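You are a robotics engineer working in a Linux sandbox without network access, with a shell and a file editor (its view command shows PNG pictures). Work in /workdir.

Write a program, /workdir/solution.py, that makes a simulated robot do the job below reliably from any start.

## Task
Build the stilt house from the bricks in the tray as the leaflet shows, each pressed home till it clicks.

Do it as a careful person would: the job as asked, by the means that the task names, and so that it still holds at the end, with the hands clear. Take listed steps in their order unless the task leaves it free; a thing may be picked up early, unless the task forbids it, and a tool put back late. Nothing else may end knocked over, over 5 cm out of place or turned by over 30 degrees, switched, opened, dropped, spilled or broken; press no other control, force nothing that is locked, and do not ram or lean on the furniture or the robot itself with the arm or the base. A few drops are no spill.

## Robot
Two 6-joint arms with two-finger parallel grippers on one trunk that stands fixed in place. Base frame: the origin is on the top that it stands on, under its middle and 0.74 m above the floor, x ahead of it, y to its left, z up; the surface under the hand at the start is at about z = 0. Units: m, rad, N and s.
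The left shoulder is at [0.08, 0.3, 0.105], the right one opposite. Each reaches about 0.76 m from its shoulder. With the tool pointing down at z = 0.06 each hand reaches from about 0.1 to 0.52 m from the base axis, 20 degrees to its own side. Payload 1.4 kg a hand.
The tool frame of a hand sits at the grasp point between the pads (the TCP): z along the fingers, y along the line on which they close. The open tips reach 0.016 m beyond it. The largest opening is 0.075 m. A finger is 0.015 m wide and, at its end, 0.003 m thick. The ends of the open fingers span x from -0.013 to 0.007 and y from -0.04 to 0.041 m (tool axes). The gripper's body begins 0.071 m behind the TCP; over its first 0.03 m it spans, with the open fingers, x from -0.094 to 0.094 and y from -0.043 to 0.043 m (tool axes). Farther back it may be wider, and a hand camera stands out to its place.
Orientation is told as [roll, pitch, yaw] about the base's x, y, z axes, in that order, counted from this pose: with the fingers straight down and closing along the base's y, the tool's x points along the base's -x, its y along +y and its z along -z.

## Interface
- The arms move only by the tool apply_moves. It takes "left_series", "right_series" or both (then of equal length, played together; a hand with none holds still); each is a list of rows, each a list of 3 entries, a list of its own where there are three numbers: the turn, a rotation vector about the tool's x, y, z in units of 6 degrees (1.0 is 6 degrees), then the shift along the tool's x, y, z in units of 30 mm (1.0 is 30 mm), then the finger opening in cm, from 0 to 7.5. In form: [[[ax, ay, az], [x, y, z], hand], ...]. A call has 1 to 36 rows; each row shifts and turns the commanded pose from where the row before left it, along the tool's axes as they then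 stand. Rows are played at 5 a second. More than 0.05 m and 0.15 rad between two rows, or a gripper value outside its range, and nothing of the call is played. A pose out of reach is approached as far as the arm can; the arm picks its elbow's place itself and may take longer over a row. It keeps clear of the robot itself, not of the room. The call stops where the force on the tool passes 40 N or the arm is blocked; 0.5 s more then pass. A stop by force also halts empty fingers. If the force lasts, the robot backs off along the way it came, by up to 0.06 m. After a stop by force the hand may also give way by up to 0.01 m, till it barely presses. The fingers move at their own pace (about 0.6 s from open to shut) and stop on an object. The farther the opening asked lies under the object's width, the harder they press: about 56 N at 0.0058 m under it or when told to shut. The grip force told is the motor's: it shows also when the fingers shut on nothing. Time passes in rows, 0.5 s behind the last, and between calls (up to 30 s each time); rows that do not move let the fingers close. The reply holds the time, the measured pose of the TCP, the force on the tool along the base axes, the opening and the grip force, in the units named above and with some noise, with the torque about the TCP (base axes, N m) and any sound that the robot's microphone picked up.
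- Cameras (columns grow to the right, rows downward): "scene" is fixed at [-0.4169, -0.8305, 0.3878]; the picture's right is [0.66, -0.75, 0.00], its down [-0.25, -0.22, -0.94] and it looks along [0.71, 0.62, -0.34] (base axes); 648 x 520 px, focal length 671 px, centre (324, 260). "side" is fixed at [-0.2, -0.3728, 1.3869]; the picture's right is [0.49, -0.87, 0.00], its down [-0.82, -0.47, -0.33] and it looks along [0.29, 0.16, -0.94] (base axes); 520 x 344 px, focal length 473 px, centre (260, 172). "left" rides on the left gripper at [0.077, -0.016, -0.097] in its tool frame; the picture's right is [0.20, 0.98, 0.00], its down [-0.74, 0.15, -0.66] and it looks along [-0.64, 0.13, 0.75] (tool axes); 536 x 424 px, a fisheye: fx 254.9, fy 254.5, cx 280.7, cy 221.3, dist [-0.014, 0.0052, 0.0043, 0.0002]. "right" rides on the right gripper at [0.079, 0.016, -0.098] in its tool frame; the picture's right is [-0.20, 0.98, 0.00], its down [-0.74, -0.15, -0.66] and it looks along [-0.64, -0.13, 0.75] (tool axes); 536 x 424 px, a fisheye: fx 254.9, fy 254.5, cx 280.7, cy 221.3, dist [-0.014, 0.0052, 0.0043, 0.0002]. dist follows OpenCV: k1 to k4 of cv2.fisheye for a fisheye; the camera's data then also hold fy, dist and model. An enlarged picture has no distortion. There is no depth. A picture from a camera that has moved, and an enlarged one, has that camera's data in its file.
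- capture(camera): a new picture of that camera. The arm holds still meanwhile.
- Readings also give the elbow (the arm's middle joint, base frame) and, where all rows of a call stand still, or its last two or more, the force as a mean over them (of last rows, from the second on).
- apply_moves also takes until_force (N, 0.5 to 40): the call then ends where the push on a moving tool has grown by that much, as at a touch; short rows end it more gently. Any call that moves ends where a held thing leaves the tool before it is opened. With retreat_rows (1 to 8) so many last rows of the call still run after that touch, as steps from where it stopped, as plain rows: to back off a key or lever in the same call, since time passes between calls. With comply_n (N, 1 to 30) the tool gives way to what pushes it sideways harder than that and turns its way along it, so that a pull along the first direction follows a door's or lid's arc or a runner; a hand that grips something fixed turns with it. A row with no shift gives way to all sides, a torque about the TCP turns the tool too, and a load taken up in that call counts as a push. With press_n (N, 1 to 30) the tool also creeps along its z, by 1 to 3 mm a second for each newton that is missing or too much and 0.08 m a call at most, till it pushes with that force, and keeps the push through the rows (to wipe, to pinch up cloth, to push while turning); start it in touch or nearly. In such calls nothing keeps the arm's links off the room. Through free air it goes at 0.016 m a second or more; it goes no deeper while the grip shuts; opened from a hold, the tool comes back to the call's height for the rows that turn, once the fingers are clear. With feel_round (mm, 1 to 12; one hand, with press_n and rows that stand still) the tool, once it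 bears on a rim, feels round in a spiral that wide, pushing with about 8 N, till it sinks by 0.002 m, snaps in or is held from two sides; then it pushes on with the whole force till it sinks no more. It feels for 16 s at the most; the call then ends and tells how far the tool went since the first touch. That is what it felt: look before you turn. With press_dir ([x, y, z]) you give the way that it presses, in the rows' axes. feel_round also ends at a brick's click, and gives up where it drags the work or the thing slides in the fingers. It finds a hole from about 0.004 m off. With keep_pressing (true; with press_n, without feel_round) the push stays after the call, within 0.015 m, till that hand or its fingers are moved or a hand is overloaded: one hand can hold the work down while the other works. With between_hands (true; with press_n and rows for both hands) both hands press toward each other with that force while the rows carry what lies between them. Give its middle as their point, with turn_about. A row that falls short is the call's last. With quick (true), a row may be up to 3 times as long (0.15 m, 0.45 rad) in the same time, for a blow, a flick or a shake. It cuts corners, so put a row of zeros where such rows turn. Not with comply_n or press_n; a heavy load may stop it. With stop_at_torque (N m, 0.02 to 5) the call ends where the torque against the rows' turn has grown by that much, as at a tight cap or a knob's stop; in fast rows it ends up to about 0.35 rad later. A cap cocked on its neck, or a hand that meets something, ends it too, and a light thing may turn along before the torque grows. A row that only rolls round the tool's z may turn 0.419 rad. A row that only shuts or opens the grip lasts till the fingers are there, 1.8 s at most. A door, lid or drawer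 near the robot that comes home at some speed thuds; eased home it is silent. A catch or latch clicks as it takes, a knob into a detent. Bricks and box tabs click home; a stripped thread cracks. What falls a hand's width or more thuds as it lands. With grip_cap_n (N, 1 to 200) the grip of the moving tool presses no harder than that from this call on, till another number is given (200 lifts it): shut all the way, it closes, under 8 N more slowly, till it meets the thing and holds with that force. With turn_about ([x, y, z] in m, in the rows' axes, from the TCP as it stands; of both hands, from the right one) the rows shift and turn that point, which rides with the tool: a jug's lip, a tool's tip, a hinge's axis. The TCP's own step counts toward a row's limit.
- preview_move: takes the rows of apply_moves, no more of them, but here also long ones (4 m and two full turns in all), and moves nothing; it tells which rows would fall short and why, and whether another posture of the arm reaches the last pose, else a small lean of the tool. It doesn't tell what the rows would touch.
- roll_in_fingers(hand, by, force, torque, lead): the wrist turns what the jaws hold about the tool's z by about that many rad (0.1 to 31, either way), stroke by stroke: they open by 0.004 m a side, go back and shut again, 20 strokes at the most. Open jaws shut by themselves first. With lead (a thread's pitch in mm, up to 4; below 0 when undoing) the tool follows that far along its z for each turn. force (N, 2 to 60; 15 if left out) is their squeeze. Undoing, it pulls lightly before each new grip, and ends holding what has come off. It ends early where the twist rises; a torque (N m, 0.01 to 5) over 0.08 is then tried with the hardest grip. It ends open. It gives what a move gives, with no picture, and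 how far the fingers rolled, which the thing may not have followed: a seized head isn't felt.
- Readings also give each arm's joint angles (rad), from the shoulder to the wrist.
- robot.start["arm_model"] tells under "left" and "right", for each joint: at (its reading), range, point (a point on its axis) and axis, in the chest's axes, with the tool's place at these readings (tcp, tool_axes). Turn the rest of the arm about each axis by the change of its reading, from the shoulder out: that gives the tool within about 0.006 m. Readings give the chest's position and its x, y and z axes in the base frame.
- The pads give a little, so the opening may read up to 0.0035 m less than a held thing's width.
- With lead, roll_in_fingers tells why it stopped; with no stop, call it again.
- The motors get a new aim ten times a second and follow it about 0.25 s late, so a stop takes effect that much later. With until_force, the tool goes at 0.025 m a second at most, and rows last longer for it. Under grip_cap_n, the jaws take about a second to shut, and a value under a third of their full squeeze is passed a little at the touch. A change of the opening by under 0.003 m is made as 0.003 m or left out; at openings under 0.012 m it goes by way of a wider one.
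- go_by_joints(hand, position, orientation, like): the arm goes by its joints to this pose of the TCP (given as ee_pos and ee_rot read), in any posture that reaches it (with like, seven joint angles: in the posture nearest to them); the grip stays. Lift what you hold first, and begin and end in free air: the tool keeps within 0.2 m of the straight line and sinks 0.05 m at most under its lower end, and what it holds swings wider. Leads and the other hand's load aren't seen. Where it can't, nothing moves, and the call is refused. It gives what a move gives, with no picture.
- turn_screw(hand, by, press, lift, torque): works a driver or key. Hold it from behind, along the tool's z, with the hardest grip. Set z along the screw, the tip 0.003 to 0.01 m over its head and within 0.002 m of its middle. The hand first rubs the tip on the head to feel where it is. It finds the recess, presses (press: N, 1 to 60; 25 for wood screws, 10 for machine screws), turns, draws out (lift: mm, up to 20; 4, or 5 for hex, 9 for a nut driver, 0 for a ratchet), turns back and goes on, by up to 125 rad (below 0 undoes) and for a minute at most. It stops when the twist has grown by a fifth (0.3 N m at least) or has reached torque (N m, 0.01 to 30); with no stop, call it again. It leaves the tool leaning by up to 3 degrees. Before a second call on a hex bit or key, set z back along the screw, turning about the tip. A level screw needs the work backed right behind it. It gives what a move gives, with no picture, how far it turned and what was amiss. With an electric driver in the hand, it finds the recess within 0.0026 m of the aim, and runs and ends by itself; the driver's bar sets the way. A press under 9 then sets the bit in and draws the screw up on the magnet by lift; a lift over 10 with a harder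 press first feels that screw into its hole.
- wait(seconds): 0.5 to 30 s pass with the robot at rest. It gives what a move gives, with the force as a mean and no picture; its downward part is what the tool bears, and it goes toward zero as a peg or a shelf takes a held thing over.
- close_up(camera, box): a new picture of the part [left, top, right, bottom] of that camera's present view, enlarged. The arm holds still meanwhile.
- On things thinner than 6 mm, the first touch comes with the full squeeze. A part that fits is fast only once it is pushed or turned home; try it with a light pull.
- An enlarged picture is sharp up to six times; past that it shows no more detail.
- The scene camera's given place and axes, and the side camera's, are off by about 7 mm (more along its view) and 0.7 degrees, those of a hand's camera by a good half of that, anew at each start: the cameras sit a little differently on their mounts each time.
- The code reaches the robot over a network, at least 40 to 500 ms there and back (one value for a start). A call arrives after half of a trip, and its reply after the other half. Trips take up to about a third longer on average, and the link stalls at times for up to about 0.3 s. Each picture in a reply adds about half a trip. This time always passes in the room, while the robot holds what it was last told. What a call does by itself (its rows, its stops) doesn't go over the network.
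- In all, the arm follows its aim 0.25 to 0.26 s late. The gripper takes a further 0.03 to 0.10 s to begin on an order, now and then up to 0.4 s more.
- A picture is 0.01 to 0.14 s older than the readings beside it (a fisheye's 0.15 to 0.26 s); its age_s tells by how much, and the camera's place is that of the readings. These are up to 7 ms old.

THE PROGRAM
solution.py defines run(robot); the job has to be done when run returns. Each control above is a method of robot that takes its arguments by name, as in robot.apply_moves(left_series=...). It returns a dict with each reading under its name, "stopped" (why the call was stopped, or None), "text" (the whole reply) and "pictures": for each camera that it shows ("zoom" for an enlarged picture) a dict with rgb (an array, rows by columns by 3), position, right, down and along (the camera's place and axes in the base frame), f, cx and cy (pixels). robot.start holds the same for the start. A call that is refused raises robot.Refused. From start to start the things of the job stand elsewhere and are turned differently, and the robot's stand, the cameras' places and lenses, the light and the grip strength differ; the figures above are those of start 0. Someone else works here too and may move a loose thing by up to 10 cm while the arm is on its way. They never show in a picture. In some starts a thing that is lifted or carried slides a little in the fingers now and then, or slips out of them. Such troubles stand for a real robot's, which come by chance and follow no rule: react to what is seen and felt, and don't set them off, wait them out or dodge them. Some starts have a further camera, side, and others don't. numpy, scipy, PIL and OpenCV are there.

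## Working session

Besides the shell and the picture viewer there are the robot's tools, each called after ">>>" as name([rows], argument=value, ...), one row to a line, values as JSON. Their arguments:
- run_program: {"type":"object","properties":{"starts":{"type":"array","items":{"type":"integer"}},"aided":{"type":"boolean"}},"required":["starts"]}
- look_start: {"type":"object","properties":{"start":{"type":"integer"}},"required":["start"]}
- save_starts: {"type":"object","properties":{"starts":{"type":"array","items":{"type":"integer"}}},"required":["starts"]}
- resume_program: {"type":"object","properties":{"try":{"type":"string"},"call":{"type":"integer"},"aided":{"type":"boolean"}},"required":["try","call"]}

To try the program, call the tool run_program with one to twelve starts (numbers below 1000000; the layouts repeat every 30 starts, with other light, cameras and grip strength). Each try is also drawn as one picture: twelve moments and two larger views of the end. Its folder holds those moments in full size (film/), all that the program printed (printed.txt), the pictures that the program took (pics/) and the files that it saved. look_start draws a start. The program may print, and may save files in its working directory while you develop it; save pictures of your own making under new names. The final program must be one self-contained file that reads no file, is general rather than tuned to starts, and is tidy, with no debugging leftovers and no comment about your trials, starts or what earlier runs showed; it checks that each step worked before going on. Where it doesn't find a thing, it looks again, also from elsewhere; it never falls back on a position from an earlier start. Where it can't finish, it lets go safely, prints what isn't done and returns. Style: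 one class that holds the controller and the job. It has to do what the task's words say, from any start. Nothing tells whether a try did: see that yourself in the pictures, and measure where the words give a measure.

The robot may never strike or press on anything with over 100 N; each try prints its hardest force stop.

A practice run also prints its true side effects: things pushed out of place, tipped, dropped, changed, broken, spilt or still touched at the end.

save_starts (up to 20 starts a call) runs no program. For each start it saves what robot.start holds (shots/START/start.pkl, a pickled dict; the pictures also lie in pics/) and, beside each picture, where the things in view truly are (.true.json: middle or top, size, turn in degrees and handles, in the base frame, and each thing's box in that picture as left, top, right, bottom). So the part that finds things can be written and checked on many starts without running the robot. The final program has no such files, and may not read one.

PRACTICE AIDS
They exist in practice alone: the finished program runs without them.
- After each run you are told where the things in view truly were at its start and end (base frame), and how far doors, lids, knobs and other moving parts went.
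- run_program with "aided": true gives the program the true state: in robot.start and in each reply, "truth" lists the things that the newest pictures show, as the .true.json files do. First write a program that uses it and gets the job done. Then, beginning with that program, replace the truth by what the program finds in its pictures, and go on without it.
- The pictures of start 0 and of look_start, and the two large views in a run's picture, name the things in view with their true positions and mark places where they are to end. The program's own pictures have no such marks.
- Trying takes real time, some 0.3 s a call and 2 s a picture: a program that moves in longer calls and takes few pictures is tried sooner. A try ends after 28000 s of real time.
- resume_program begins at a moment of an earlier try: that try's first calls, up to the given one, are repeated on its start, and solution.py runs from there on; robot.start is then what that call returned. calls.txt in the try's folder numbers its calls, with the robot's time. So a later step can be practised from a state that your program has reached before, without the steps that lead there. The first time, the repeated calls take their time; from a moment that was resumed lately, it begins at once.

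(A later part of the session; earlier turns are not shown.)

>>> run_program(starts=[300,301,302,303,304,305,306,307,308,309])

```text
start 300: the program ran to its end; ended at 1029 s after 647 calls; force stops 0; side effects: none; picture: runs/046_start300/film.png
truly, at the start (base frame, m): green base plate middle [0.324, -0.205, 0.009], turned 77.0 degrees; brown two-by-two brick middle [0.226, -0.62, 0.012], turned 90.0 degrees; brown two-by-two brick middle [0.189, -0.429, 0.016], turned -92.0 degrees; brown two-by-two brick middle [0.252, -0.016, 0.016], turned 84.0 degrees; brown two-by-two brick middle [0.252, -0.554, 0.016], turned -5.0 degrees; beige three-by-six building plate middle [0.317, -0.492, 0.009], turned 92.0 degrees; beige three-by-six building plate middle [0.353, 0.087, 0.009], turned 78.0 degrees; white one-by-four window frame middle [0.203, 0.049, 0.025], turned 159.0 degrees; white one-by-four window frame middle [0.205, -0.365, 0.025], turned -104.0 degrees; yellow one-by-four window frame middle [0.259, 0.198, 0.021], turned -50.0 degrees; yellow one-by-four window frame middle [0.387, -0.014, 0.025], turned 72.0 degrees; red three-by-four sloped brick middle [0.318, -0.387, 0.016], turned -177.0 degrees; red three-by-four sloped brick middle [0.318, -0.038, 0.016], turned 3.0 degrees; black two-by-four building plate middle [0.081, -0.537, 0.005], turned -162.0 degrees; grey two-by-two sloped brick middle [0.377, -0.525, 0.016], turned 14.0 degrees; blue two-by-two brick middle [0.233, 0.12, 0.016], turned 104.0 degrees
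truly, at the end (base frame, m): green base plate middle [0.325, -0.211, 0.009], turned 80.0 degrees; brown two-by-two brick middle [0.302, -0.158, 0.022], turned 170.0 degrees; brown two-by-two brick middle [0.291, -0.221, 0.022], turned -10.0 degrees; brown two-by-two brick middle [0.365, -0.17, 0.022], turned 80.0 degrees; brown two-by-two brick middle [0.354, -0.233, 0.022], turned 80.0 degrees; beige three-by-six building plate middle [0.304, -0.191, 0.035], turned -100.0 degrees; beige three-by-six building plate middle [0.352, -0.2, 0.035], turned 80.0 degrees; white one-by-four window frame middle [0.327, -0.203, 0.057], turned 170.0 degrees; white one-by-four window frame middle [0.335, -0.156, 0.057], turned -10.0 degrees; yellow one-by-four window frame middle [0.37, -0.187, 0.057], turned -100.0 degrees; yellow one-by-four window frame middle [0.292, -0.172, 0.057], turned 80.0 degrees; red three-by-four sloped brick middle [0.307, -0.175, 0.086], turned 170.0 degrees; red three-by-four sloped brick middle [0.355, -0.184, 0.086], turned -10.0 degrees; black two-by-four building plate middle [0.331, -0.18, 0.099], turned 80.0 degrees; grey two-by-two sloped brick middle [0.316, -0.258, 0.022], turned -100.0 degrees; blue two-by-two brick middle [0.364, -0.267, 0.022], turned -100.0 degrees
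All parts are in their places.

start 301: the program ran to its end; ended at 1834 s after 925 calls; force stops 0; side effects: none; picture: runs/046_start301/film.png
truly, at the start (base frame, m): green base plate middle [0.365, -0.223, 0.009], turned 150.0 degrees; brown two-by-two brick middle [0.303, -0.573, 0.016], turned 92.0 degrees; brown two-by-two brick middle [0.239, -0.479, 0.016], turned -92.0 degrees; brown two-by-two brick middle [0.341, -0.101, 0.016], turned 39.0 degrees; brown two-by-two brick middle [0.3, -0.422, 0.016], turned 92.0 degrees; beige three-by-six building plate middle [0.367, -0.542, 0.009], turned 92.0 degrees; beige three-by-six building plate middle [0.37, 0.021, 0.009], turned -89.0 degrees; white one-by-four window frame middle [0.089, -0.046, 0.021], turned -154.0 degrees; white one-by-four window frame middle [0.434, -0.53, 0.025], turned 52.0 degrees; yellow one-by-four window frame middle [0.35, 0.138, 0.021], turned 56.0 degrees; yellow one-by-four window frame middle [0.231, 0.038, 0.025], turned 87.0 degrees; red three-by-four sloped brick middle [0.368, -0.437, 0.016], turned -177.0 degrees; red three-by-four sloped brick middle [0.292, -0.018, 0.016], turned 102.0 degrees; black two-by-four building plate middle [0.24, -0.557, 0.009], turned 88.0 degrees; grey two-by-two sloped brick middle [0.239, -0.418, 0.016], turned 91.0 degrees; blue two-by-two brick middle [0.428, -0.014, 0.016], turned -78.0 degrees
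truly, at the end (base frame, m): green base plate middle [0.37, -0.224, 0.009], turned 151.0 degrees; brown two-by-two brick middle [0.34, -0.244, 0.022], turned 151.0 degrees; brown two-by-two brick middle [0.371, -0.188, 0.022], turned -29.0 degrees; brown two-by-two brick middle [0.427, -0.22, 0.022], turned 61.0 degrees; brown two-by-two brick middle [0.396, -0.276, 0.022], turned 61.0 degrees; beige three-by-six building plate middle [0.372, -0.253, 0.035], turned 151.0 degrees; beige three-by-six building plate middle [0.395, -0.211, 0.035], turned 151.0 degrees; white one-by-four window frame middle [0.418, -0.252, 0.057], turned -119.0 degrees; white one-by-four window frame middle [0.377, -0.228, 0.057], turned -119.0 degrees; yellow one-by-four window frame middle [0.378, -0.275, 0.057], turned -29.0 degrees; yellow one-by-four window frame middle [0.417, -0.205, 0.057], turned -29.0 degrees; red three-by-four sloped brick middle [0.386, -0.261, 0.086], turned -119.0 degrees; red three-by-four sloped brick middle [0.409, -0.219, 0.086], turned 61.0 degrees; black two-by-four building plate middle [0.397, -0.24, 0.099], turned 151.0 degrees; grey two-by-two sloped brick middle [0.328, -0.201, 0.022], turned 151.0 degrees; blue two-by-two brick middle [0.304, -0.243, 0.022], turned -119.0 degrees
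All parts are in their places.
Clicks not heard: 1, though the built parts were pressed once more.

start 302: the program ran to its end; ended at 1254 s after 734 calls; force stops 0; side effects: none; picture: runs/046_start302/film.png
truly, at the start (base frame, m): green base plate middle [0.301, -0.263, 0.009], turned -92.0 degrees; brown two-by-two brick middle [0.438, -0.565, 0.016], turned -3.0 degrees; brown two-by-two brick middle [0.438, -0.463, 0.016], turned -18.0 degrees; brown two-by-two brick middle [0.449, 0.003, 0.016], turned 125.0 degrees; brown two-by-two brick middle [0.31, -0.39, 0.016], turned 92.0 degrees; beige three-by-six building plate middle [0.376, -0.509, 0.009], turned 92.0 degrees; beige three-by-six building plate middle [0.382, 0.053, 0.009], turned -90.0 degrees; white one-by-four window frame middle [0.108, 0.02, 0.021], turned 151.0 degrees; white one-by-four window frame middle [0.353, -0.589, 0.025], turned -12.0 degrees; yellow one-by-four window frame middle [0.302, 0.001, 0.025], turned -12.0 degrees; yellow one-by-four window frame middle [0.243, 0.071, 0.025], turned 87.0 degrees; red three-by-four sloped brick middle [0.429, -0.394, 0.016], turned -83.0 degrees; red three-by-four sloped brick middle [0.343, -0.064, 0.016], turned -80.0 degrees; black two-by-four building plate middle [0.249, -0.525, 0.009], turned 88.0 degrees; grey two-by-two sloped brick middle [0.248, -0.385, 0.016], turned 91.0 degrees; blue two-by-two brick middle [0.341, 0.161, 0.012], turned -44.0 degrees
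truly, at the end (base frame, m): green base plate middle [0.296, -0.259, 0.009], turned -91.0 degrees; brown two-by-two brick middle [0.329, -0.211, 0.022], turned -1.0 degrees; brown two-by-two brick middle [0.264, -0.274, 0.022], turned 89.0 degrees; brown two-by-two brick middle [0.328, -0.275, 0.022], turned 89.0 degrees; brown two-by-two brick middle [0.265, -0.21, 0.022], turned 89.0 degrees; beige three-by-six building plate middle [0.273, -0.242, 0.035], turned -91.0 degrees; beige three-by-six building plate middle [0.321, -0.243, 0.035], turned 89.0 degrees; white one-by-four window frame middle [0.297, -0.251, 0.057], turned 179.0 degrees; white one-by-four window frame middle [0.297, -0.203, 0.057], turned -1.0 degrees; yellow one-by-four window frame middle [0.337, -0.227, 0.057], turned 89.0 degrees; yellow one-by-four window frame middle [0.257, -0.226, 0.057], turned 89.0 degrees; red three-by-four sloped brick middle [0.321, -0.227, 0.086], turned -1.0 degrees; red three-by-four sloped brick middle [0.273, -0.226, 0.086], turned 179.0 degrees; black two-by-four building plate middle [0.297, -0.227, 0.099], turned -91.0 degrees; grey two-by-two sloped brick middle [0.296, -0.307, 0.022], turned -91.0 degrees; blue two-by-two brick middle [0.344, -0.307, 0.022], turned -1.0 degrees
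All parts are in their places.

start 303: the program ran to its end; ended at 1172 s after 689 calls; force stops 0; side effects: none; picture: runs/046_start303/film.png
truly, at the start (base frame, m): green base plate middle [0.362, -0.119, 0.009], turned 74.0 degrees; brown two-by-two brick middle [0.338, -0.528, 0.012], turned -99.0 degrees; brown two-by-two brick middle [0.285, -0.355, 0.016], turned 93.0 degrees; brown two-by-two brick middle [0.443, 0.122, 0.016], turned -165.0 degrees; brown two-by-two brick middle [0.312, -0.285, 0.016], turned 93.0 degrees; beige three-by-six building plate middle [0.3, -0.444, 0.009], turned 170.0 degrees; beige three-by-six building plate middle [0.371, 0.16, 0.009], turned -88.0 degrees; white one-by-four window frame middle [0.236, 0.082, 0.025], turned -86.0 degrees; white one-by-four window frame middle [0.449, -0.333, 0.025], turned -92.0 degrees; yellow one-by-four window frame middle [0.296, 0.115, 0.025], turned -90.0 degrees; yellow one-by-four window frame middle [0.285, 0.286, 0.021], turned 15.0 degrees; red three-by-four sloped brick middle [0.451, -0.459, 0.016], turned 5.0 degrees; red three-by-four sloped brick middle [0.401, 0.039, 0.016], turned -16.0 degrees; black two-by-four building plate middle [0.106, -0.427, 0.005], turned -15.0 degrees; grey two-by-two sloped brick middle [0.25, -0.282, 0.016], turned 92.0 degrees; blue two-by-two brick middle [0.291, 0.209, 0.016], turned 55.0 degrees
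truly, at the end (base frame, m): green base plate middle [0.368, -0.116, 0.009], turned 75.0 degrees; brown two-by-two brick middle [0.361, -0.081, 0.022], turned 75.0 degrees; brown two-by-two brick middle [0.406, -0.159, 0.022], turned 75.0 degrees; brown two-by-two brick middle [0.344, -0.143, 0.022], turned -15.0 degrees; brown two-by-two brick middle [0.423, -0.098, 0.022], turned 165.0 degrees; beige three-by-six building plate middle [0.39, -0.097, 0.035], turned 165.0 degrees; beige three-by-six building plate middle [0.377, -0.143, 0.035], turned 165.0 degrees; white one-by-four window frame middle [0.422, -0.131, 0.057], turned -105.0 degrees; white one-by-four window frame middle [0.376, -0.118, 0.057], turned -105.0 degrees; yellow one-by-four window frame middle [0.409, -0.086, 0.057], turned 165.0 degrees; yellow one-by-four window frame middle [0.389, -0.163, 0.057], turned 165.0 degrees; red three-by-four sloped brick middle [0.393, -0.148, 0.086], turned -105.0 degrees; red three-by-four sloped brick middle [0.405, -0.101, 0.086], turned 75.0 degrees; black two-by-four building plate middle [0.399, -0.124, 0.099], turned -15.0 degrees; grey two-by-two sloped brick middle [0.322, -0.104, 0.022], turned 165.0 degrees; blue two-by-two brick middle [0.309, -0.15, 0.022], turned -15.0 degrees
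All parts are in their places.

start 304: the program ran to its end; ended at 2171 s after 1143 calls; force stops 0; side effects: none; picture: runs/046_start304/film.png
truly, at the start (base frame, m): green base plate middle [0.248, -0.36, 0.009], turned -85.0 degrees; brown two-by-two brick middle [0.269, -0.635, 0.016], turned 93.0 degrees; brown two-by-two brick middle [0.203, -0.543, 0.016], turned -90.0 degrees; brown two-by-two brick middle [0.241, -0.016, 0.016], turned 8.0 degrees; brown two-by-two brick middle [0.263, -0.484, 0.016], turned 93.0 degrees; beige three-by-six building plate middle [0.355, -0.645, 0.009], turned 157.0 degrees; beige three-by-six building plate middle [0.34, -0.032, 0.009], turned -32.0 degrees; white one-by-four window frame middle [0.025, -0.105, 0.021], turned -149.0 degrees; white one-by-four window frame middle [0.299, -0.559, 0.025], turned 85.0 degrees; yellow one-by-four window frame middle [0.249, -0.084, 0.025], turned -90.0 degrees; yellow one-by-four window frame middle [0.185, -0.026, 0.025], turned 88.0 degrees; red three-by-four sloped brick middle [0.364, -0.507, 0.016], turned 10.0 degrees; red three-by-four sloped brick middle [0.29, -0.16, 0.016], turned 100.0 degrees; black two-by-four building plate middle [0.035, -0.607, 0.005], turned -49.0 degrees; grey two-by-two sloped brick middle [0.201, -0.481, 0.016], turned 92.0 degrees; blue two-by-two brick middle [0.26, 0.084, 0.012], turned 43.0 degrees
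truly, at the end (base frame, m): green base plate middle [0.236, -0.362, 0.009], turned -83.0 degrees; brown two-by-two brick middle [0.248, -0.328, 0.022], turned 97.0 degrees; brown two-by-two brick middle [0.192, -0.399, 0.022], turned 7.0 degrees; brown two-by-two brick middle [0.256, -0.392, 0.022], turned -83.0 degrees; brown two-by-two brick middle [0.185, -0.336, 0.022], turned 7.0 degrees; beige three-by-six building plate middle [0.217, -0.34, 0.035], turned -173.0 degrees; beige three-by-six building plate middle [0.223, -0.388, 0.035], turned 7.0 degrees; white one-by-four window frame middle [0.228, -0.363, 0.057], turned -83.0 degrees; white one-by-four window frame middle [0.18, -0.369, 0.057], turned 97.0 degrees; yellow one-by-four window frame middle [0.2, -0.326, 0.057], turned -173.0 degrees; yellow one-by-four window frame middle [0.209, -0.406, 0.057], turned 7.0 degrees; red three-by-four sloped brick middle [0.202, -0.342, 0.086], turned 97.0 degrees; red three-by-four sloped brick middle [0.207, -0.39, 0.086], turned -83.0 degrees; black two-by-four building plate middle [0.204, -0.366, 0.099], turned 7.0 degrees; grey two-by-two sloped brick middle [0.284, -0.356, 0.022], turned 7.0 degrees; blue two-by-two brick middle [0.278, -0.309, 0.022], turned 7.0 degrees
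All parts are in their places.
Clicks not heard: 2, though the built parts were pressed once more.

start 305: the program ran to its end; ended at 1717 s after 906 calls; force stops 1, the hardest at 40 N; side effects: none; picture: runs/046_start305/film.png
truly, at the start (base frame, m): green base plate middle [0.367, -0.234, 0.009], turned -107.0 degrees; brown two-by-two brick middle [0.279, -0.609, 0.016], turned -46.0 degrees; brown two-by-two brick middle [0.239, -0.479, 0.016], turned -92.0 degrees; brown two-by-two brick middle [0.292, -0.068, 0.016], turned 84.0 degrees; brown two-by-two brick middle [0.3, -0.422, 0.016], turned 92.0 degrees; beige three-by-six building plate middle [0.367, -0.542, 0.009], turned 92.0 degrees; beige three-by-six building plate middle [0.37, 0.021, 0.009], turned -89.0 degrees; white one-by-four window frame middle [0.02, -0.1, 0.021], turned 31.0 degrees; white one-by-four window frame middle [0.295, -0.496, 0.025], turned -89.0 degrees; yellow one-by-four window frame middle [0.38, 0.143, 0.021], turned -4.0 degrees; yellow one-by-four window frame middle [0.286, 0.055, 0.025], turned -172.0 degrees; red three-by-four sloped brick middle [0.368, -0.437, 0.016], turned -177.0 degrees; red three-by-four sloped brick middle [0.368, -0.088, 0.016], turned 3.0 degrees; black two-by-four building plate middle [0.129, -0.561, 0.005], turned -113.0 degrees; grey two-by-two sloped brick middle [0.239, -0.418, 0.016], turned 91.0 degrees; blue two-by-two brick middle [0.431, -0.085, 0.016], turned 31.0 degrees
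truly, at the end (base frame, m): green base plate middle [0.369, -0.231, 0.009], turned -106.0 degrees; brown two-by-two brick middle [0.395, -0.255, 0.022], turned -16.0 degrees; brown two-by-two brick middle [0.413, -0.194, 0.022], turned -16.0 degrees; brown two-by-two brick middle [0.334, -0.238, 0.022], turned -16.0 degrees; brown two-by-two brick middle [0.351, -0.176, 0.022], turned 74.0 degrees; beige three-by-six building plate middle [0.35, -0.209, 0.035], turned -106.0 degrees; beige three-by-six building plate middle [0.396, -0.223, 0.035], turned -106.0 degrees; white one-by-four window frame middle [0.371, -0.224, 0.057], turned 164.0 degrees; white one-by-four window frame middle [0.384, -0.177, 0.057], turned -16.0 degrees; yellow one-by-four window frame middle [0.416, -0.212, 0.057], turned -106.0 degrees; yellow one-by-four window frame middle [0.339, -0.189, 0.057], turned -106.0 degrees; red three-by-four sloped brick middle [0.355, -0.194, 0.086], turned 164.0 degrees; red three-by-four sloped brick middle [0.401, -0.207, 0.086], turned -16.0 degrees; black two-by-four building plate middle [0.378, -0.2, 0.099], turned 74.0 degrees; grey two-by-two sloped brick middle [0.355, -0.277, 0.022], turned -106.0 degrees; blue two-by-two brick middle [0.401, -0.291, 0.022], turned 74.0 degrees
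All parts are in their places.
Clicks not heard: 2, though the built parts were pressed once more.

start 306: the program ran to its end; ended at 1142 s after 644 calls; force stops 0; side effects: none; picture: runs/046_start306/film.png
truly, at the start (base frame, m): green base plate middle [0.378, -0.122, 0.009], turned 78.0 degrees; brown two-by-two brick middle [0.303, -0.423, 0.016], turned 92.0 degrees; brown two-by-two brick middle [0.388, -0.518, 0.012], turned -175.0 degrees; brown two-by-two brick middle [0.401, 0.278, 0.012], turned 130.0 degrees; brown two-by-two brick middle [0.3, -0.272, 0.016], turned 92.0 degrees; beige three-by-six building plate middle [0.367, -0.392, 0.009], turned 92.0 degrees; beige three-by-six building plate middle [0.4, 0.191, 0.009], turned 46.0 degrees; white one-by-four window frame middle [0.08, 0.107, 0.021], turned 76.0 degrees; white one-by-four window frame middle [0.426, -0.419, 0.025], turned 93.0 degrees; yellow one-by-four window frame middle [0.306, 0.194, 0.025], turned 128.0 degrees; yellow one-by-four window frame middle [0.231, 0.188, 0.025], turned 87.0 degrees; red three-by-four sloped brick middle [0.395, -0.284, 0.016], turned -111.0 degrees; red three-by-four sloped brick middle [0.399, 0.057, 0.016], turned 119.0 degrees; black two-by-four building plate middle [0.24, -0.407, 0.009], turned 88.0 degrees; grey two-by-two sloped brick middle [0.227, -0.274, 0.016], turned 25.0 degrees; blue two-by-two brick middle [0.29, 0.041, 0.016], turned -15.0 degrees
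truly, at the end (base frame, m): green base plate middle [0.378, -0.122, 0.009], turned 79.0 degrees; brown two-by-two brick middle [0.368, -0.088, 0.022], turned -11.0 degrees; brown two-by-two brick middle [0.356, -0.15, 0.022], turned 79.0 degrees; brown two-by-two brick middle [0.431, -0.1, 0.022], turned 79.0 degrees; beige three-by-six building plate middle [0.398, -0.102, 0.035], turned 169.0 degrees; beige three-by-six building plate middle [0.389, -0.149, 0.035], turned -11.0 degrees; white one-by-four window frame middle [0.386, -0.124, 0.057], turned 79.0 degrees; white one-by-four window frame middle [0.433, -0.133, 0.057], turned -101.0 degrees; yellow one-by-four window frame middle [0.417, -0.089, 0.057], turned -11.0 degrees; yellow one-by-four window frame middle [0.401, -0.168, 0.057], turned -11.0 degrees; red three-by-four sloped brick middle [0.405, -0.152, 0.086], turned -101.0 degrees; red three-by-four sloped brick middle [0.414, -0.105, 0.086], turned 79.0 degrees; black two-by-four building plate middle [0.409, -0.128, 0.099], turned 169.0 degrees; grey two-by-two sloped brick middle [0.331, -0.113, 0.022], turned 169.0 degrees; blue two-by-two brick middle [0.321, -0.16, 0.022], turned -101.0 degrees; brick tray middle [0.332, -0.12, 0.006], turned -90.0 degrees
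All parts are in their places.

start 307: the program ran to its end; ended at 921 s after 569 calls; force stops 0; side effects: none; picture: runs/046_start307/film.png
truly, at the start (base frame, m): green base plate middle [0.338, -0.226, 0.009], turned 20.0 degrees; brown two-by-two brick middle [0.303, -0.523, 0.016], turned 92.0 degrees; brown two-by-two brick middle [0.234, -0.444, 0.016], turned 40.0 degrees; brown two-by-two brick middle [0.436, 0.014, 0.016], turned 67.0 degrees; brown two-by-two brick middle [0.304, -0.381, 0.016], turned -159.0 degrees; beige three-by-six building plate middle [0.389, -0.49, 0.009], turned 137.0 degrees; beige three-by-six building plate middle [0.37, 0.071, 0.009], turned -89.0 degrees; white one-by-four window frame middle [0.088, 0.053, 0.021], turned 135.0 degrees; white one-by-four window frame middle [0.295, -0.446, 0.025], turned -89.0 degrees; yellow one-by-four window frame middle [0.276, -0.01, 0.025], turned -62.0 degrees; yellow one-by-four window frame middle [0.231, 0.088, 0.025], turned 87.0 degrees; red three-by-four sloped brick middle [0.404, -0.378, 0.016], turned -124.0 degrees; red three-by-four sloped brick middle [0.399, -0.067, 0.016], turned -123.0 degrees; black two-by-four building plate middle [0.144, -0.528, 0.005], turned 98.0 degrees; grey two-by-two sloped brick middle [0.239, -0.368, 0.016], turned 91.0 degrees; blue two-by-two brick middle [0.285, 0.072, 0.016], turned 145.0 degrees
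truly, at the end (base frame, m): green base plate middle [0.34, -0.225, 0.009], turned 20.0 degrees; brown two-by-two brick middle [0.364, -0.199, 0.022], turned 110.0 degrees; brown two-by-two brick middle [0.326, -0.281, 0.022], turned 110.0 degrees; brown two-by-two brick middle [0.304, -0.221, 0.022], turned 20.0 degrees; brown two-by-two brick middle [0.386, -0.259, 0.022], turned -160.0 degrees; beige three-by-six building plate middle [0.368, -0.232, 0.035], turned 110.0 degrees; beige three-by-six building plate middle [0.323, -0.249, 0.035], turned 110.0 degrees; white one-by-four window frame middle [0.342, -0.233, 0.057], turned -160.0 degrees; white one-by-four window frame middle [0.359, -0.278, 0.057], turned 20.0 degrees; yellow one-by-four window frame middle [0.313, -0.269, 0.057], turned -70.0 degrees; yellow one-by-four window frame middle [0.388, -0.241, 0.057], turned -70.0 degrees; red three-by-four sloped brick middle [0.373, -0.247, 0.086], turned 20.0 degrees; red three-by-four sloped brick middle [0.328, -0.264, 0.086], turned -160.0 degrees; black two-by-four building plate middle [0.351, -0.255, 0.099], turned 110.0 degrees; grey two-by-two sloped brick middle [0.323, -0.18, 0.022], turned 110.0 degrees; blue two-by-two brick middle [0.278, -0.197, 0.022], turned 110.0 degrees
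All parts are in their places.

start 308: the program ran to its end; ended at 1082 s after 545 calls; force stops 0; side effects: none; picture: runs/046_start308/film.png
truly, at the start (base frame, m): green base plate middle [0.348, -0.242, 0.009], turned -109.0 degrees; brown two-by-two brick middle [0.303, -0.573, 0.016], turned 92.0 degrees; brown two-by-two brick middle [0.239, -0.479, 0.016], turned -92.0 degrees; brown two-by-two brick middle [0.401, 0.049, 0.016], turned -81.0 degrees; brown two-by-two brick middle [0.426, -0.483, 0.016], turned -83.0 degrees; beige three-by-six building plate middle [0.367, -0.542, 0.009], turned 92.0 degrees; beige three-by-six building plate middle [0.363, -0.098, 0.009], turned 85.0 degrees; white one-by-four window frame middle [0.12, -0.02, 0.021], turned 138.0 degrees; white one-by-four window frame middle [0.295, -0.496, 0.025], turned -89.0 degrees; yellow one-by-four window frame middle [0.287, 0.009, 0.025], turned -117.0 degrees; yellow one-by-four window frame middle [0.231, 0.038, 0.025], turned 87.0 degrees; red three-by-four sloped brick middle [0.38, -0.419, 0.016], turned 100.0 degrees; red three-by-four sloped brick middle [0.353, 0.14, 0.012], turned -68.0 degrees; black two-by-four building plate middle [0.068, -0.589, 0.005], turned 138.0 degrees; grey two-by-two sloped brick middle [0.239, -0.418, 0.016], turned 91.0 degrees; blue two-by-two brick middle [0.431, -0.125, 0.016], turned -130.0 degrees
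truly, at the end (base frame, m): green base plate middle [0.351, -0.242, 0.009], turned -109.0 degrees; brown two-by-two brick middle [0.386, -0.288, 0.022], turned 71.0 degrees; brown two-by-two brick middle [0.407, -0.228, 0.022], turned -109.0 degrees; brown two-by-two brick middle [0.326, -0.267, 0.022], turned -109.0 degrees; brown two-by-two brick middle [0.346, -0.207, 0.022], turned -109.0 degrees; beige three-by-six building plate middle [0.359, -0.27, 0.035], turned 161.0 degrees; beige three-by-six building plate middle [0.374, -0.225, 0.035], turned -19.0 degrees; white one-by-four window frame middle [0.359, -0.245, 0.057], turned 71.0 degrees; white one-by-four window frame middle [0.404, -0.261, 0.057], turned 71.0 degrees; yellow one-by-four window frame middle [0.394, -0.215, 0.057], turned 161.0 degrees; yellow one-by-four window frame middle [0.368, -0.291, 0.057], turned -19.0 degrees; red three-by-four sloped brick middle [0.389, -0.23, 0.086], turned 71.0 degrees; red three-by-four sloped brick middle [0.374, -0.275, 0.086], turned -109.0 degrees; black two-by-four building plate middle [0.382, -0.253, 0.099], turned 161.0 degrees; grey two-by-two sloped brick middle [0.306, -0.227, 0.022], turned 161.0 degrees; blue two-by-two brick middle [0.29, -0.272, 0.022], turned -109.0 degrees
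All parts are in their places.

start 309: the program ran to its end; ended at 1061 s after 569 calls; force stops 0; side effects: none; picture: runs/046_start309/film.png
truly, at the start (base frame, m): green base plate middle [0.328, -0.254, 0.009], turned 113.0 degrees; brown two-by-two brick middle [0.253, -0.508, 0.016], turned 99.0 degrees; brown two-by-two brick middle [0.186, -0.494, 0.016], turned -93.0 degrees; brown two-by-two brick middle [0.39, 0.042, 0.016], turned 81.0 degrees; brown two-by-two brick middle [0.388, -0.509, 0.016], turned 165.0 degrees; beige three-by-six building plate middle [0.313, -0.559, 0.009], turned 91.0 degrees; beige three-by-six building plate middle [0.329, 0.003, 0.009], turned -91.0 degrees; white one-by-four window frame middle [0.19, -0.069, 0.025], turned -89.0 degrees; white one-by-four window frame middle [0.365, -0.617, 0.025], turned -83.0 degrees; yellow one-by-four window frame middle [0.247, -0.014, 0.025], turned -116.0 degrees; yellow one-by-four window frame middle [0.19, 0.023, 0.025], turned 86.0 degrees; red three-by-four sloped brick middle [0.317, -0.455, 0.016], turned -179.0 degrees; red three-by-four sloped brick middle [0.251, -0.103, 0.016], turned -63.0 degrees; black two-by-four building plate middle [0.114, -0.633, 0.005], turned 80.0 degrees; grey two-by-two sloped brick middle [0.187, -0.433, 0.016], turned 90.0 degrees; blue two-by-two brick middle [0.394, -0.085, 0.016], turned -76.0 degrees
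truly, at the end (base frame, m): green base plate middle [0.325, -0.253, 0.009], turned 115.0 degrees; brown two-by-two brick middle [0.374, -0.283, 0.022], turned 115.0 degrees; brown two-by-two brick middle [0.316, -0.31, 0.022], turned -65.0 degrees; brown two-by-two brick middle [0.29, -0.252, 0.022], turned 115.0 degrees; brown two-by-two brick middle [0.348, -0.225, 0.022], turned -65.0 degrees; beige three-by-six building plate middle [0.31, -0.277, 0.035], turned 115.0 degrees; beige three-by-six building plate middle [0.354, -0.257, 0.035], turned 115.0 degrees; white one-by-four window frame middle [0.349, -0.304, 0.057], turned -155.0 degrees; white one-by-four window frame middle [0.329, -0.26, 0.057], turned 25.0 degrees; yellow one-by-four window frame middle [0.375, -0.265, 0.057], turned 115.0 degrees; yellow one-by-four window frame middle [0.302, -0.299, 0.057], turned -65.0 degrees; red three-by-four sloped brick middle [0.317, -0.292, 0.086], turned -155.0 degrees; red three-by-four sloped brick middle [0.36, -0.272, 0.086], turned 25.0 degrees; black two-by-four building plate middle [0.339, -0.282, 0.099], turned 115.0 degrees; grey two-by-two sloped brick middle [0.305, -0.209, 0.022], turned 115.0 degrees; blue two-by-two brick middle [0.262, -0.229, 0.022], turned -65.0 degrees
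All parts are in their places.
```

```bash
cd /workdir; ls runs/046_start304; for s in 300 301 302 303 304 305 306 307 308 309; do echo "== $s"; grep -io "click[a-z]*\|thud[a-z]*\|crack[a-z]*\|left the [a-z]*\|slip[a-z]*" runs/046_start$s/calls.txt | sort | uniq -c; done; sed -n 1,5p runs/046_start304/calls.txt | cut -c1-300; sed -n 1800,2133p solution.py
```

```text
calls.txt
film
film.png
pics
printed.txt
solution.py
== 300
== 301
== 302
== 303
== 304
== 305
== 306
== 307
== 308
== 309
1 0.9 s go_by_joints
2 1.8 s go_by_joints
3 4.8 s apply_moves
4 7.7 s apply_moves
5 9.2 s apply_moves
    # ------------------------------------------------------------ building

    def fit_house(self, view, centre, radius, reach, others=(), hanging=(), pressed=False):
        """Find the house round a point of it: as it stood, or else tilted, hanging in one of these poses, or shoved aside."""
        level, fit, poor = levelled(self.base), NS(score=-1), 0.9 * self.usual_score * (not pressed)
        ways = [(0, level, ON_HOUSE, reach, (0,)), *((max(0.38, poor), T, TILTED, reach, (0,)) for T in (self.base, *hanging)),
                (max(0.33, poor), level, ON_HOUSE, 0.025, np.radians(np.arange(-12, 13, 3)))]
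        for below, guess, spread, wide, turns in ways:
            if fit.score < below:
                other = self.fit(view, self.built, guess, spread, wide, turns, others, centre, radius)
                fit = other if other.score > 1.12 * fit.score else fit
        if not pressed and (fit.score < poor or norm(gap(level, fit.T)[3:5]) > 0.0015):
            fit = self.best_row(view, self.built, fit, ON_HOUSE, others, centre, radius)
        self.usual_score = max(0.98 * self.usual_score, fit.score)
        if fit.score > SURE:
            self.base = fit.T
        return fit

    def measure(self, arm, place, reach=0.004, anew=False, pressed=False):
        """The turn and shift by which the held part is off its place; anew also finds how it sits in the fingers.

        A click that came while it is still above its studs was another part's.
        """
        held = arm.held
        self.check_grip(arm)
        centre = (apply(self.base @ place, (0, 0, 0)) + apply(self.tool(arm) @ held.T, held.shape.centre)) / 2
        radius = max(0.06, norm(held.shape.half) + 0.025)
        view = self.look(arm, centre, radius + 0.008)
        if anew:
            self.check_held(arm, view)
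        T = view.tool @ held.T
        house = self.fit_house(view, centre, radius, reach, [(held.shape, T)], [T @ shift(z=-0.0025) @ inverse(place)], pressed)
        if house.score <= SURE:
            raise RuntimeError("the house isn't where it was")
        off = gap(self.base @ place, T)
        if off[5] > 0.003:
            self.listen()
        return off

    def studs_under(self, shape, place):
        """The feet of the studs that a part at its place sits on, in its frame."""
        studs = np.vstack([apply(inverse(place) @ T, np.c_[s.studs, np.full(len(s.studs), s.height)]) for s, T in self.built])
        return studs[(np.abs(studs) < (*shape.half, 0.001)).all(1)]

    def level(self, shape, place, off):
        """How high a part that is off its place by so much is over the tops of its studs."""
        return apply(nudge(off), self.studs_under(shape, place))[:, 2].min() - STUD_HEIGHT

    def press(self, arm, T, middle, studs, look=None, wiggles=WIGGLES):
        """Push through a middle with growing force till a part on so many studs clicks.

        look tells how far the part is off its place, or None if it hasn't sunk over the studs. Once it is down, or the
        force is enough for them, the hand also twists and bears to each side, first against that offset.
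        """
        point, off = middle[:3, 3], np.array([0, 0, 0, 0, 0, STUD_HEIGHT])
        for force in FORCES:
            if self.push(arm, T, point, force) > HARDEST or self.clicked() or gap(T, self.tool(arm))[5] > 0.013:
                break
            if look and force > 2 * studs:
                off = look()
            if off is None or not wiggles and force > 12 + 2 * studs:
                break
            if wiggles and (force > 6 + 2 * studs or off[5] < 0.0007):
                for wiggle in sorted(wiggles, key=lambda wiggle: wiggle @ (off * (0, 0, 0.006, 1, 1, 0))):
                    if not self.clicked():
                        self.push(arm, middle @ nudge(wiggle) @ inverse(middle) @ T, point, force)
                self.push(arm, T, point, force)
                if self.clicked():
                    break
        self.push(arm, T, point, 0)

    def press_held(self, arm, place, level):
        """Press the held part in from this level; tells whether it is home, and whether it has sunk at all."""
        base, held = self.base, arm.held
        studs, levels, low = self.studs_under(held.shape, place), [1.0], max(-0.0008, level - 0.001)

        def look():
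            off = self.measure(arm, place, pressed=True)
            levels.append(self.level(held.shape, place, off))
            return off if levels[-1] < low else None

        self.press(arm, base @ place @ shift(z=0.001) @ inverse(held.T), base @ place @ shift(*studs.mean(0)), len(studs), look)
        if self.clicked():
            self.measure(arm, place)
        self.base = base
        home = self.clicked() or levels[-1] < -0.002 and self.measure(arm, place, anew=True)[5] < 0.003
        return home, min(levels) < low

    def glance(self, arm, shape, place):
        """Find the house anew round a part's place; gives the view and whether the house is there."""
        centre, radius = apply(self.base @ place, shape.centre), max(0.06, norm(shape.half) + 0.025)
        view = self.look(arm, centre, radius + 0.015)
        if not view:
            raise RuntimeError("the house is out of view")
        house = self.fit_house(view, centre, radius, 0.007)
        return view, house.score > SURE

    def press_with_tips(self, arm, shape, place, skip, wiggles=WIGGLES):
        """Press a part of the house with the fingertips, through what is built on it; skip passes over the best ways."""
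        studs = self.studs_under(shape, place)
        for way in list(islice(self.ways_to_press(arm, shape, place, apply(place, studs.mean(0))), skip + 1))[-1:]:
            self.grip(arm, way.opening)
            self.travel(arm, self.column(arm, self.base @ way.T)[-1])
            if not self.glance(arm, shape, place)[1]:
                raise RuntimeError("the house isn't where it was")
            over = shift(z=0.004) @ self.base @ way.T
            self.descend(arm, over, self.way_down(arm, over), 0.004)
            self.listen()
            self.press(arm, self.base @ way.T, self.base @ shift(*way.point), len(studs), wiggles=wiggles)
            self.rise(arm)

    def loosened(self):
        """How many built parts the clicks and pops leave unaccounted for."""
        return len(self.built) - 1 - self.clicks

    def make_fast(self, skip=0):
        """Press the built parts straight down once more, the newest first, till a click has been heard for each."""
        failed = False
        for shape, place in self.built[:0:-1]:
            if self.loosened() > self.unheard:
                try:
                    self.get_clear(self.right)
                    self.use(self.right)
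                    if failed:
                        self.find_house(self.right)
                    self.press_with_tips(self.right, shape, place, skip, wiggles=())
                    failed = False
                except (RuntimeError, self.robot.Refused):
                    failed = True
        self.base, self.unheard = levelled(self.base), max(0, self.loosened())

    def inspect(self, arm, shape, place):
        """How high a part that has been let go stands over its place; it is far if it isn't there."""
        for roll in (0, 40, -40):
            with suppress(RuntimeError):
                if roll:
                    self.travel(arm, self.viewpoint(arm, apply(self.base @ place, shape.centre), 0.17, roll))
                view, _ = self.glance(arm, shape, place)
                fit = self.fit(view, [(shape, EYE)], self.base @ place, SEATED, 0.004, others=self.house()[:-1])
                if fit.score > 0.28:
                    return gap(self.base @ place, fit.T)[5]
        return 1.0

    def tool_for(self, way, height, aim=np.zeros(6)):
        """The tool's pose with the held part at a height over its place."""
        return self.base @ way.place @ shift(z=height) @ nudge(aim) @ inverse(way.arm.held.T)

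    def seat(self, way, down):
        """Set the held part lightly on its studs, anew till it sinks over them, and push it in; tells whether it is home.

        Each landing shows how the aim has to be mended. The first is made beside the place: resting
        on the studs, the part shows how far it is from the camera, which a picture tells least well.
        """
        arm, held, place = way.arm, way.arm.held, way.place
        soft, span = leverage(arm.side, arm.q, (0, 0, TIP)) ** 2 @ GIVE, norm(held.shape.studs).max()
        aim, offs, odd = np.zeros(6), [], 0
        for tries in range(12):
            beside = np.r_[0, 0, 0, down.aside @ (self.base @ place)[:3, :3]] * (tries == 0)
            self.descend(arm, self.tool_for(way, 0.005, aim + beside), down, 0.0006 + (4 + odd) * soft)
            landed = gap(self.base @ place, self.tool(arm) @ held.T) - beside
            off = self.measure(arm, place)
            offs.append(off)
            level, miss = self.level(held.shape, place, off), norm(off[3:5]) + abs(off[2]) * span
            aim = np.clip(aim - max(0.4, 0.9 - 0.2 * tries) * landed * (0, 0, 1, 1, 1, 0), -MOST_AIM, MOST_AIM)
            if self.clicked() or tries and (level < -0.00055 and miss < 0.0018 or level < 0.0012 and miss < 0.0006):
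                home, sunk = self.press_held(arm, place, level)
                if home or sunk:
                    return home
            elif abs(level) > 0.0042 or odd > 2:
                break
            elif tries and level > 0.0006 or any(norm((off - before)[3:5]) < 0.00015 for before in offs[:-1]):
                odd += 1
                if self.caught(way):
                    return True
            else:
                step = -(0.5 if tries else 1) * level / (self.tool(arm)[2, :3] @ held.ray)
                held.T, held.farther, odd = shift(*held.ray * step) @ held.T, held.farther + step, 0
        return False

    def caught(self, way, lift=0.014):
        """Lift the held part a little. If the house comes along, the part is over its studs: lower it again and press it in."""
        arm, base, start = way.arm, self.base, self.tool(way.arm)
        self.follow(arm, [line(arm.side, arm.q, self.above(arm, start, lift))], pace=0.2, hold=1)
        with suppress(RuntimeError):
            if self.measure(arm, way.place, 0.012)[5] > 0.006 > norm(((self.base - base) @ way.place)[:3, 3]):
                return False
        self.base = base
        self.check_grip(arm)
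        self.follow(arm, [line(arm.side, arm.q, self.above(arm, start, 0))], pace=0.2, hold=1)
        slid = self.measure(arm, way.place, 0.008) - gap(base @ way.place, start @ arm.held.T)
        if norm(slid[3:5]) > 0.0005 or slid[5] > 0.0007:
            return False
        studs = self.studs_under(way.shape, way.place)
        self.press(arm, shift(z=-0.002) @ start, base @ way.place @ shift(*studs.mean(0)), len(studs))
        return True

    def insert(self, way):
        arm, held = way.arm, way.arm.held
        down = self.way_down(arm, self.tool_for(way, 0.005))
        self.travel(arm, self.column(arm, self.tool_for(way, 0.005), down.aside)[-1])
        self.listen()
        for _ in range(4):
            self.measure(arm, way.place, 0.012, anew=True)
            hands = [self.hand_at(arm, self.tool_for(way, 0), width) for width in (held.width, way.opening)]
            if clearance(np.vstack(hands), self.house()) < -0.0008:
                raise RuntimeError(f"the {held.kind} part sits badly in the fingers")
            self.rehearse(arm, self.tool_for(way, 0.009), down)
            self.measure(arm, way.place)
            with suppress(RuntimeError):
                if self.seat(way, down):
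                    return
            if self.clicked() or self.caught(way, 0.028):
                return
            self.rise(arm, down.aside)
        raise RuntimeError(f"the {held.kind} part doesn't go in")

    def set_in(self, way):
        """Build the held part in; if it stands high or no click is heard, press it with the fingertips."""
        arm, kind, clicks = way.arm, way.arm.held.kind, self.clicks
        self.insert(way)
        self.built.append((way.shape, way.place))
        self.let_go(arm, way.opening)
        height = self.inspect(arm, way.shape, way.place)
        for skip in range(3):
            if height < 0.005 and (height > 0.0015 or self.clicks <= clicks and not skip):
                self.press_with_tips(arm, way.shape, way.place, skip)
                height = self.inspect(arm, way.shape, way.place)
        self.base = levelled(self.base)
        if height > (0.0035 if self.clicks > clicks else 0.0015):
            self.built.pop()
            raise RuntimeError(f"the {kind} part hasn't stayed in its place")

    def put_away(self, arm):
        """Set the held part, if there is one, down at a free spot."""
        held = arm.held
        if not held:
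            return
        held.part.T = self.tool(arm) @ held.T
        rest = centred(held.shape, settled(held.shape, held.part.T))
        grips = [NS(T=shift(*rise * rest[2, :3]) @ inverse(held.T), width=held.width, on_studs=False) for rise in (0, 0.004, 0.01)]
        plan = cheapest(self.moves(held.part, [NS(arm=arm, grip=grip, rest=rest, opening=0, cost=0) for grip in grips]))
        if not plan:
            raise RuntimeError("there is no room to set a part down")
        self.set_down(plan)

    def get_clear(self, arm):
        """Get the hand up from where a step has failed."""
        if not self.holds(arm):
            arm.held = None
        if self.room(arm, arm.q, self.things() + [(CLUTTER, EYE)]) < 0.006:
            self.rise(arm)

    def recover(self, arm, kind):
        """After a failure with a part of this kind: get the hand clear and empty, and see how things stand."""
        point = self.tool(arm)[:3, 3] * (1, 1, 0)
        self.get_clear(arm)
        self.resync(arm)
        self.find_house(self.right)
        if self.missing(kind) > 0 and not arm.held:
            self.scan_house(self.right, kind)
        if not self.built[1:]:
            self.choose_front()
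        self.use(arm)
        self.put_away(arm)
        self.look_over(arm, point)

    def carry_out(self, plan):
        if hasattr(plan, "step"):
            return self.drag(plan)
        self.take(plan)
        if plan.way:
            self.set_in(plan.way)
        else:
            self.set_down(plan)

    def add(self, kind, place):
        """Try, again and again, to get one part into its place; tells whether it is there."""
        searches, arm, handled, failed = [SURVEY, FAR_SURVEY, SURVEY + CLOSE_SURVEY + FAR_SURVEY], self.right, kind, False
        self.tried, self.doubt, count = [], 0, len(self.built)
        for _ in range(16):
            try:
                if failed or arm.held:
                    failed = False
                    self.recover(arm, handled)
                if len(self.built) > count:
                    break
                plan = self.plan_step(kind, place) or len(searches) < 3 and (self.plan_clearing(kind, place) or self.plan_dragging(kind))
                if plan:
                    arm, handled = plan.arm, plan.part.kind
                    self.tried.append((plan, plan.part.T))
                    self.carry_out(plan)
                elif searches:
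                    self.tried, self.doubt = [], self.doubt + 0.5 * (len(searches) == 1)
                    if searches[0] is not FAR_SURVEY:
                        self.lose(*self.parts)
                    self.look_round(searches.pop(0), kind)
                    if self.missing(kind) > 0:
                        self.find_house(self.right)
                        self.scan_house(self.right, kind)
                else:
                    break
            except (RuntimeError, self.robot.Refused) as trouble:
                failed, self.doubt = True, self.doubt + 0.5
        return len(self.built) > count

    def finish(self):
        """Leave both hands empty and clear of the work."""
        for arm in self.arms:
            for step in [self.get_clear, self.put_away] * 2 + [self.get_clear, self.park]:
                with suppress(RuntimeError, self.robot.Refused):
                    step(arm)

    def build(self):
        try:
            self.get_ready()
        except (RuntimeError, self.robot.Refused) as trouble:
            print("The house isn't begun:", trouble)
            return self.finish()
        for kind, place in HOUSE:
            if not self.add(kind, place):
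                break
            self.make_fast()
        self.unheard = 0
        self.make_fast(1)
        self.finish()
        left_over = [kind for kind, _ in HOUSE[len(self.built) - 1:]]
        print("Not built in: " + ", ".join(left_over) if left_over else "All parts are in their places.")
        if self.unheard:
            print(f"Clicks not heard: {self.unheard}, though the built parts were pressed once more.")


def run(robot):
    cv2.setNumThreads(1)
    Builder(robot).build()
```

View /workdir/runs/046_start306/film.png

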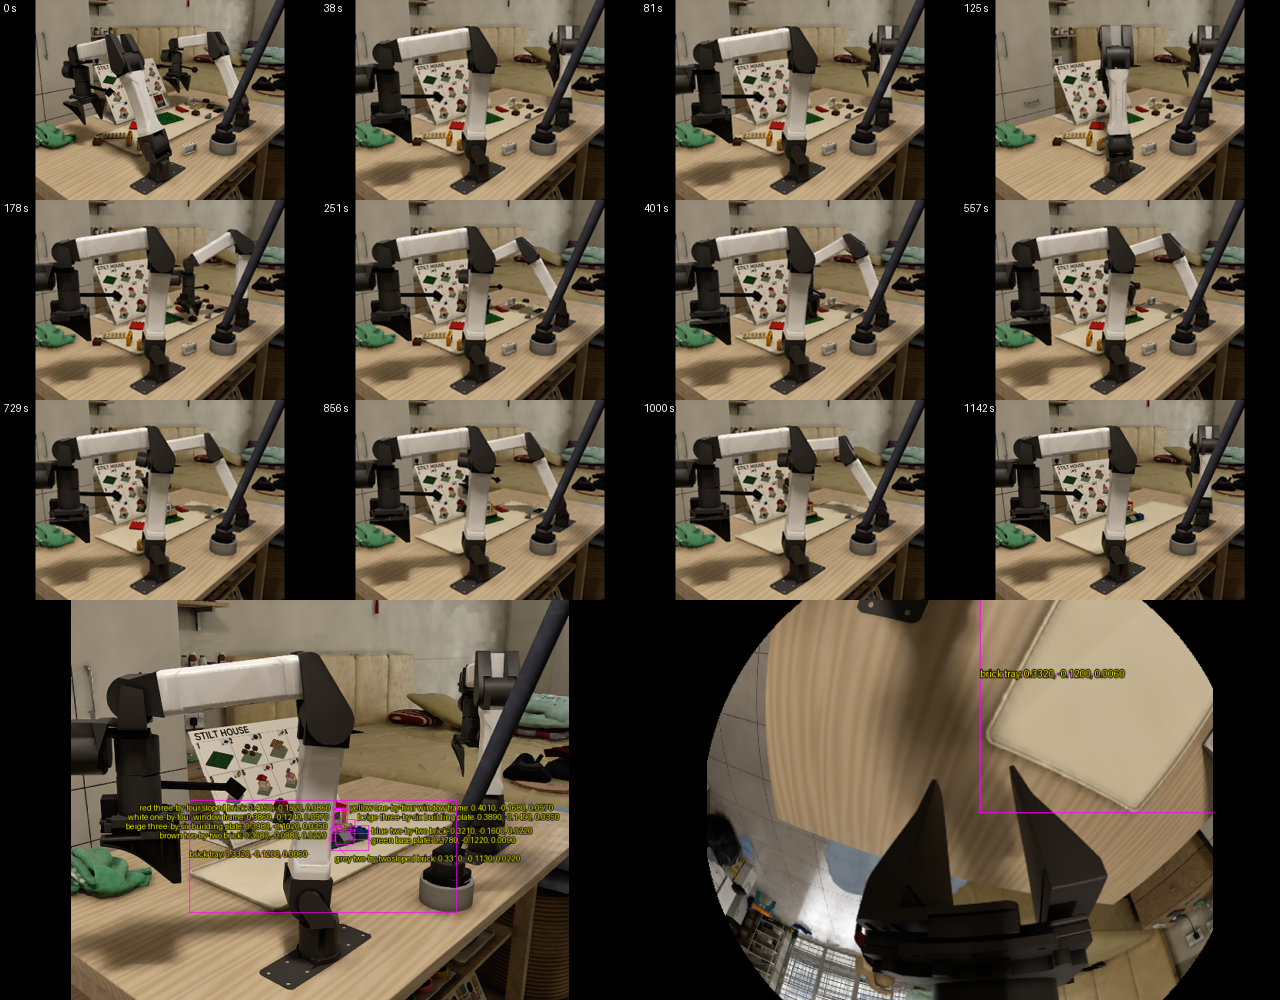

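View /workdir/runs/046_start304/film.png

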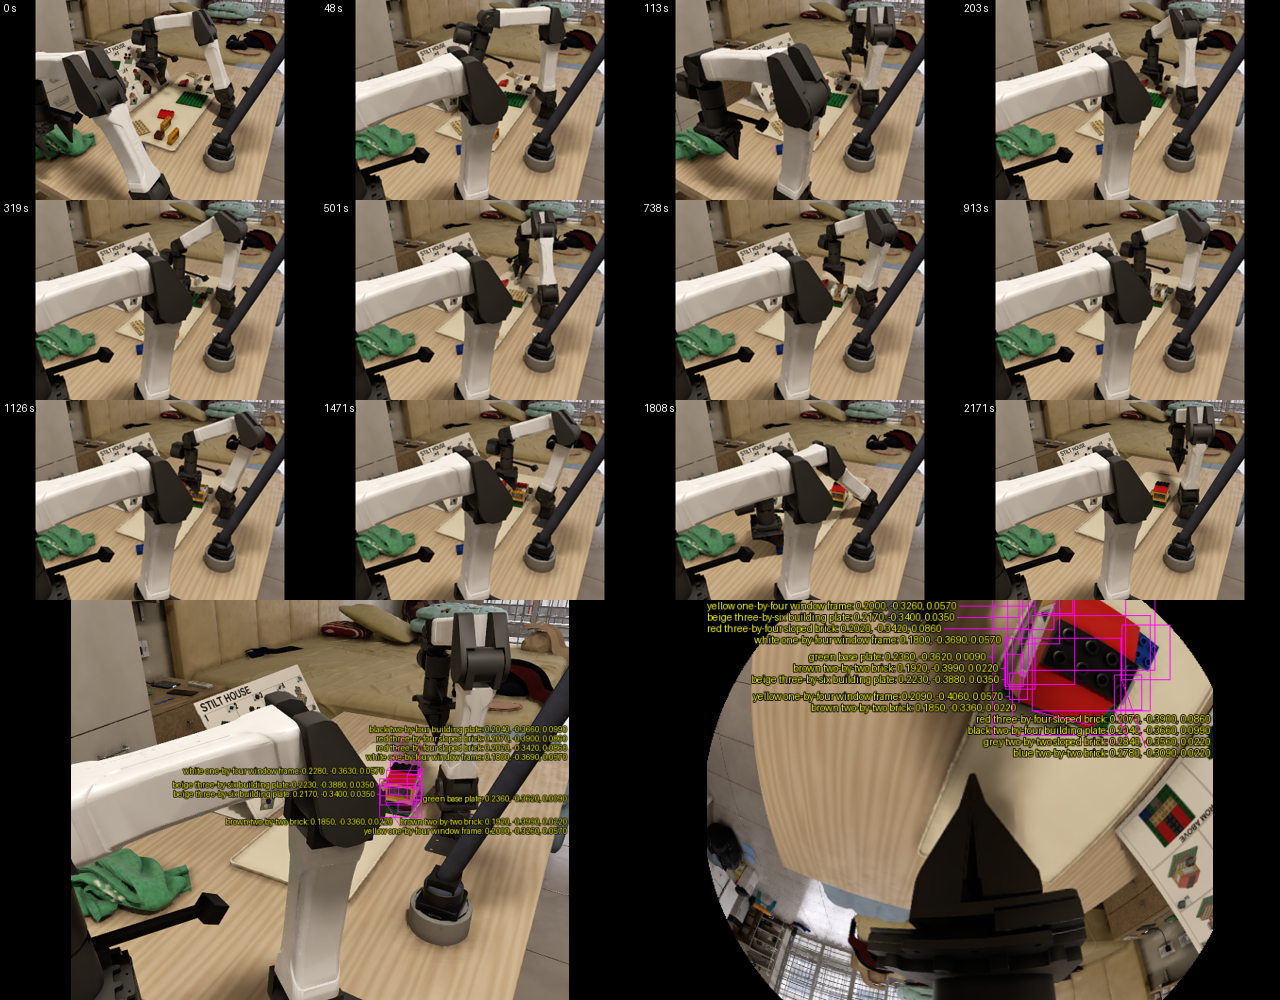

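```bash
cd /workdir && cmp solution.py runs/046_start300/solution.py && echo same; for s in 300 301 302 303 304 305 306 307 308 309; do echo "$s pics $(ls runs/046_start$s/pics/*.png runs/046_start$s/pics/*.jpg 2>/dev/null | wc -l) $(awk '{print $4}' runs/046_start$s/calls.txt | sort | uniq -c | tr -s ' \n' ' ')"; awk 'NF>4' runs/046_start$s/calls.txt | head -5; done; ls runs/046_start306/pics | head -12; ls runs/046_start306/pics | tail -4
python3 - <<'E'
import glob,cv2,numpy as np,os
def sheet(s,out,n=60,lo=0,hi=1,w=150,cols=10):
    fs=sorted([f for f in glob.glob(f'runs/046_start{s}/pics/*') if f.endswith(('png','jpg'))],key=lambda f:int(os.path.basename(f).split('_')[0]))
    fs=fs[int(lo*len(fs)):int(hi*len(fs))]
    idx=np.linspace(0,len(fs)-1,n).astype(int)
    ims=[]
    for i in idx:
        im=cv2.resize(cv2.imread(fs[i]),(w,w*4//5),interpolation=cv2.INTER_AREA)
        cv2.putText(im,os.path.basename(fs[i]).split('_')[0],(2,12),0,0.45,(0,255,255),1)
        ims.append(im)
    cv2.imwrite(out,np.vstack([np.hstack(ims[r:r+cols]) for r in range(0,n,cols)]))
sheet(306,'/tmp/s306.png',n=30,lo=0.2,hi=0.6,w=250,cols=6)
for s in (301,304,305): sheet(s,f'/tmp/s{s}.png',n=100,lo=0.12)
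E
```

```text
same
300 pics 262  386 apply_moves 55 capture 203 close_up 3 go_by_joints 
301 pics 270  657 apply_moves 49 capture 217 close_up 2 go_by_joints 
302 pics 307  428 apply_moves 67 capture 236 close_up 3 go_by_joints 
303 pics 273  418 apply_moves 53 capture 216 close_up 2 go_by_joints 
304 pics 291  853 apply_moves 54 capture 233 close_up 3 go_by_joints 
305 pics 288  619 apply_moves 50 capture 234 close_up 3 go_by_joints 
306 pics 254  391 apply_moves 57 capture 193 close_up 3 go_by_joints 
307 pics 231  340 apply_moves 50 capture 177 close_up 2 go_by_joints 
308 pics 224  323 apply_moves 49 capture 171 close_up 2 go_by_joints 
309 pics 230  341 apply_moves 49 capture 177 close_up 2 go_by_joints 
000_left.json
000_left.png
000_right.json
000_right.png
000_scene.json
000_scene.png
000_side.json
000_side.png
008_zoom.json
008_zoom.png
011_zoom.json
011_zoom.png
697_zoom.json
697_zoom.png
700_zoom.json
700_zoom.png
```

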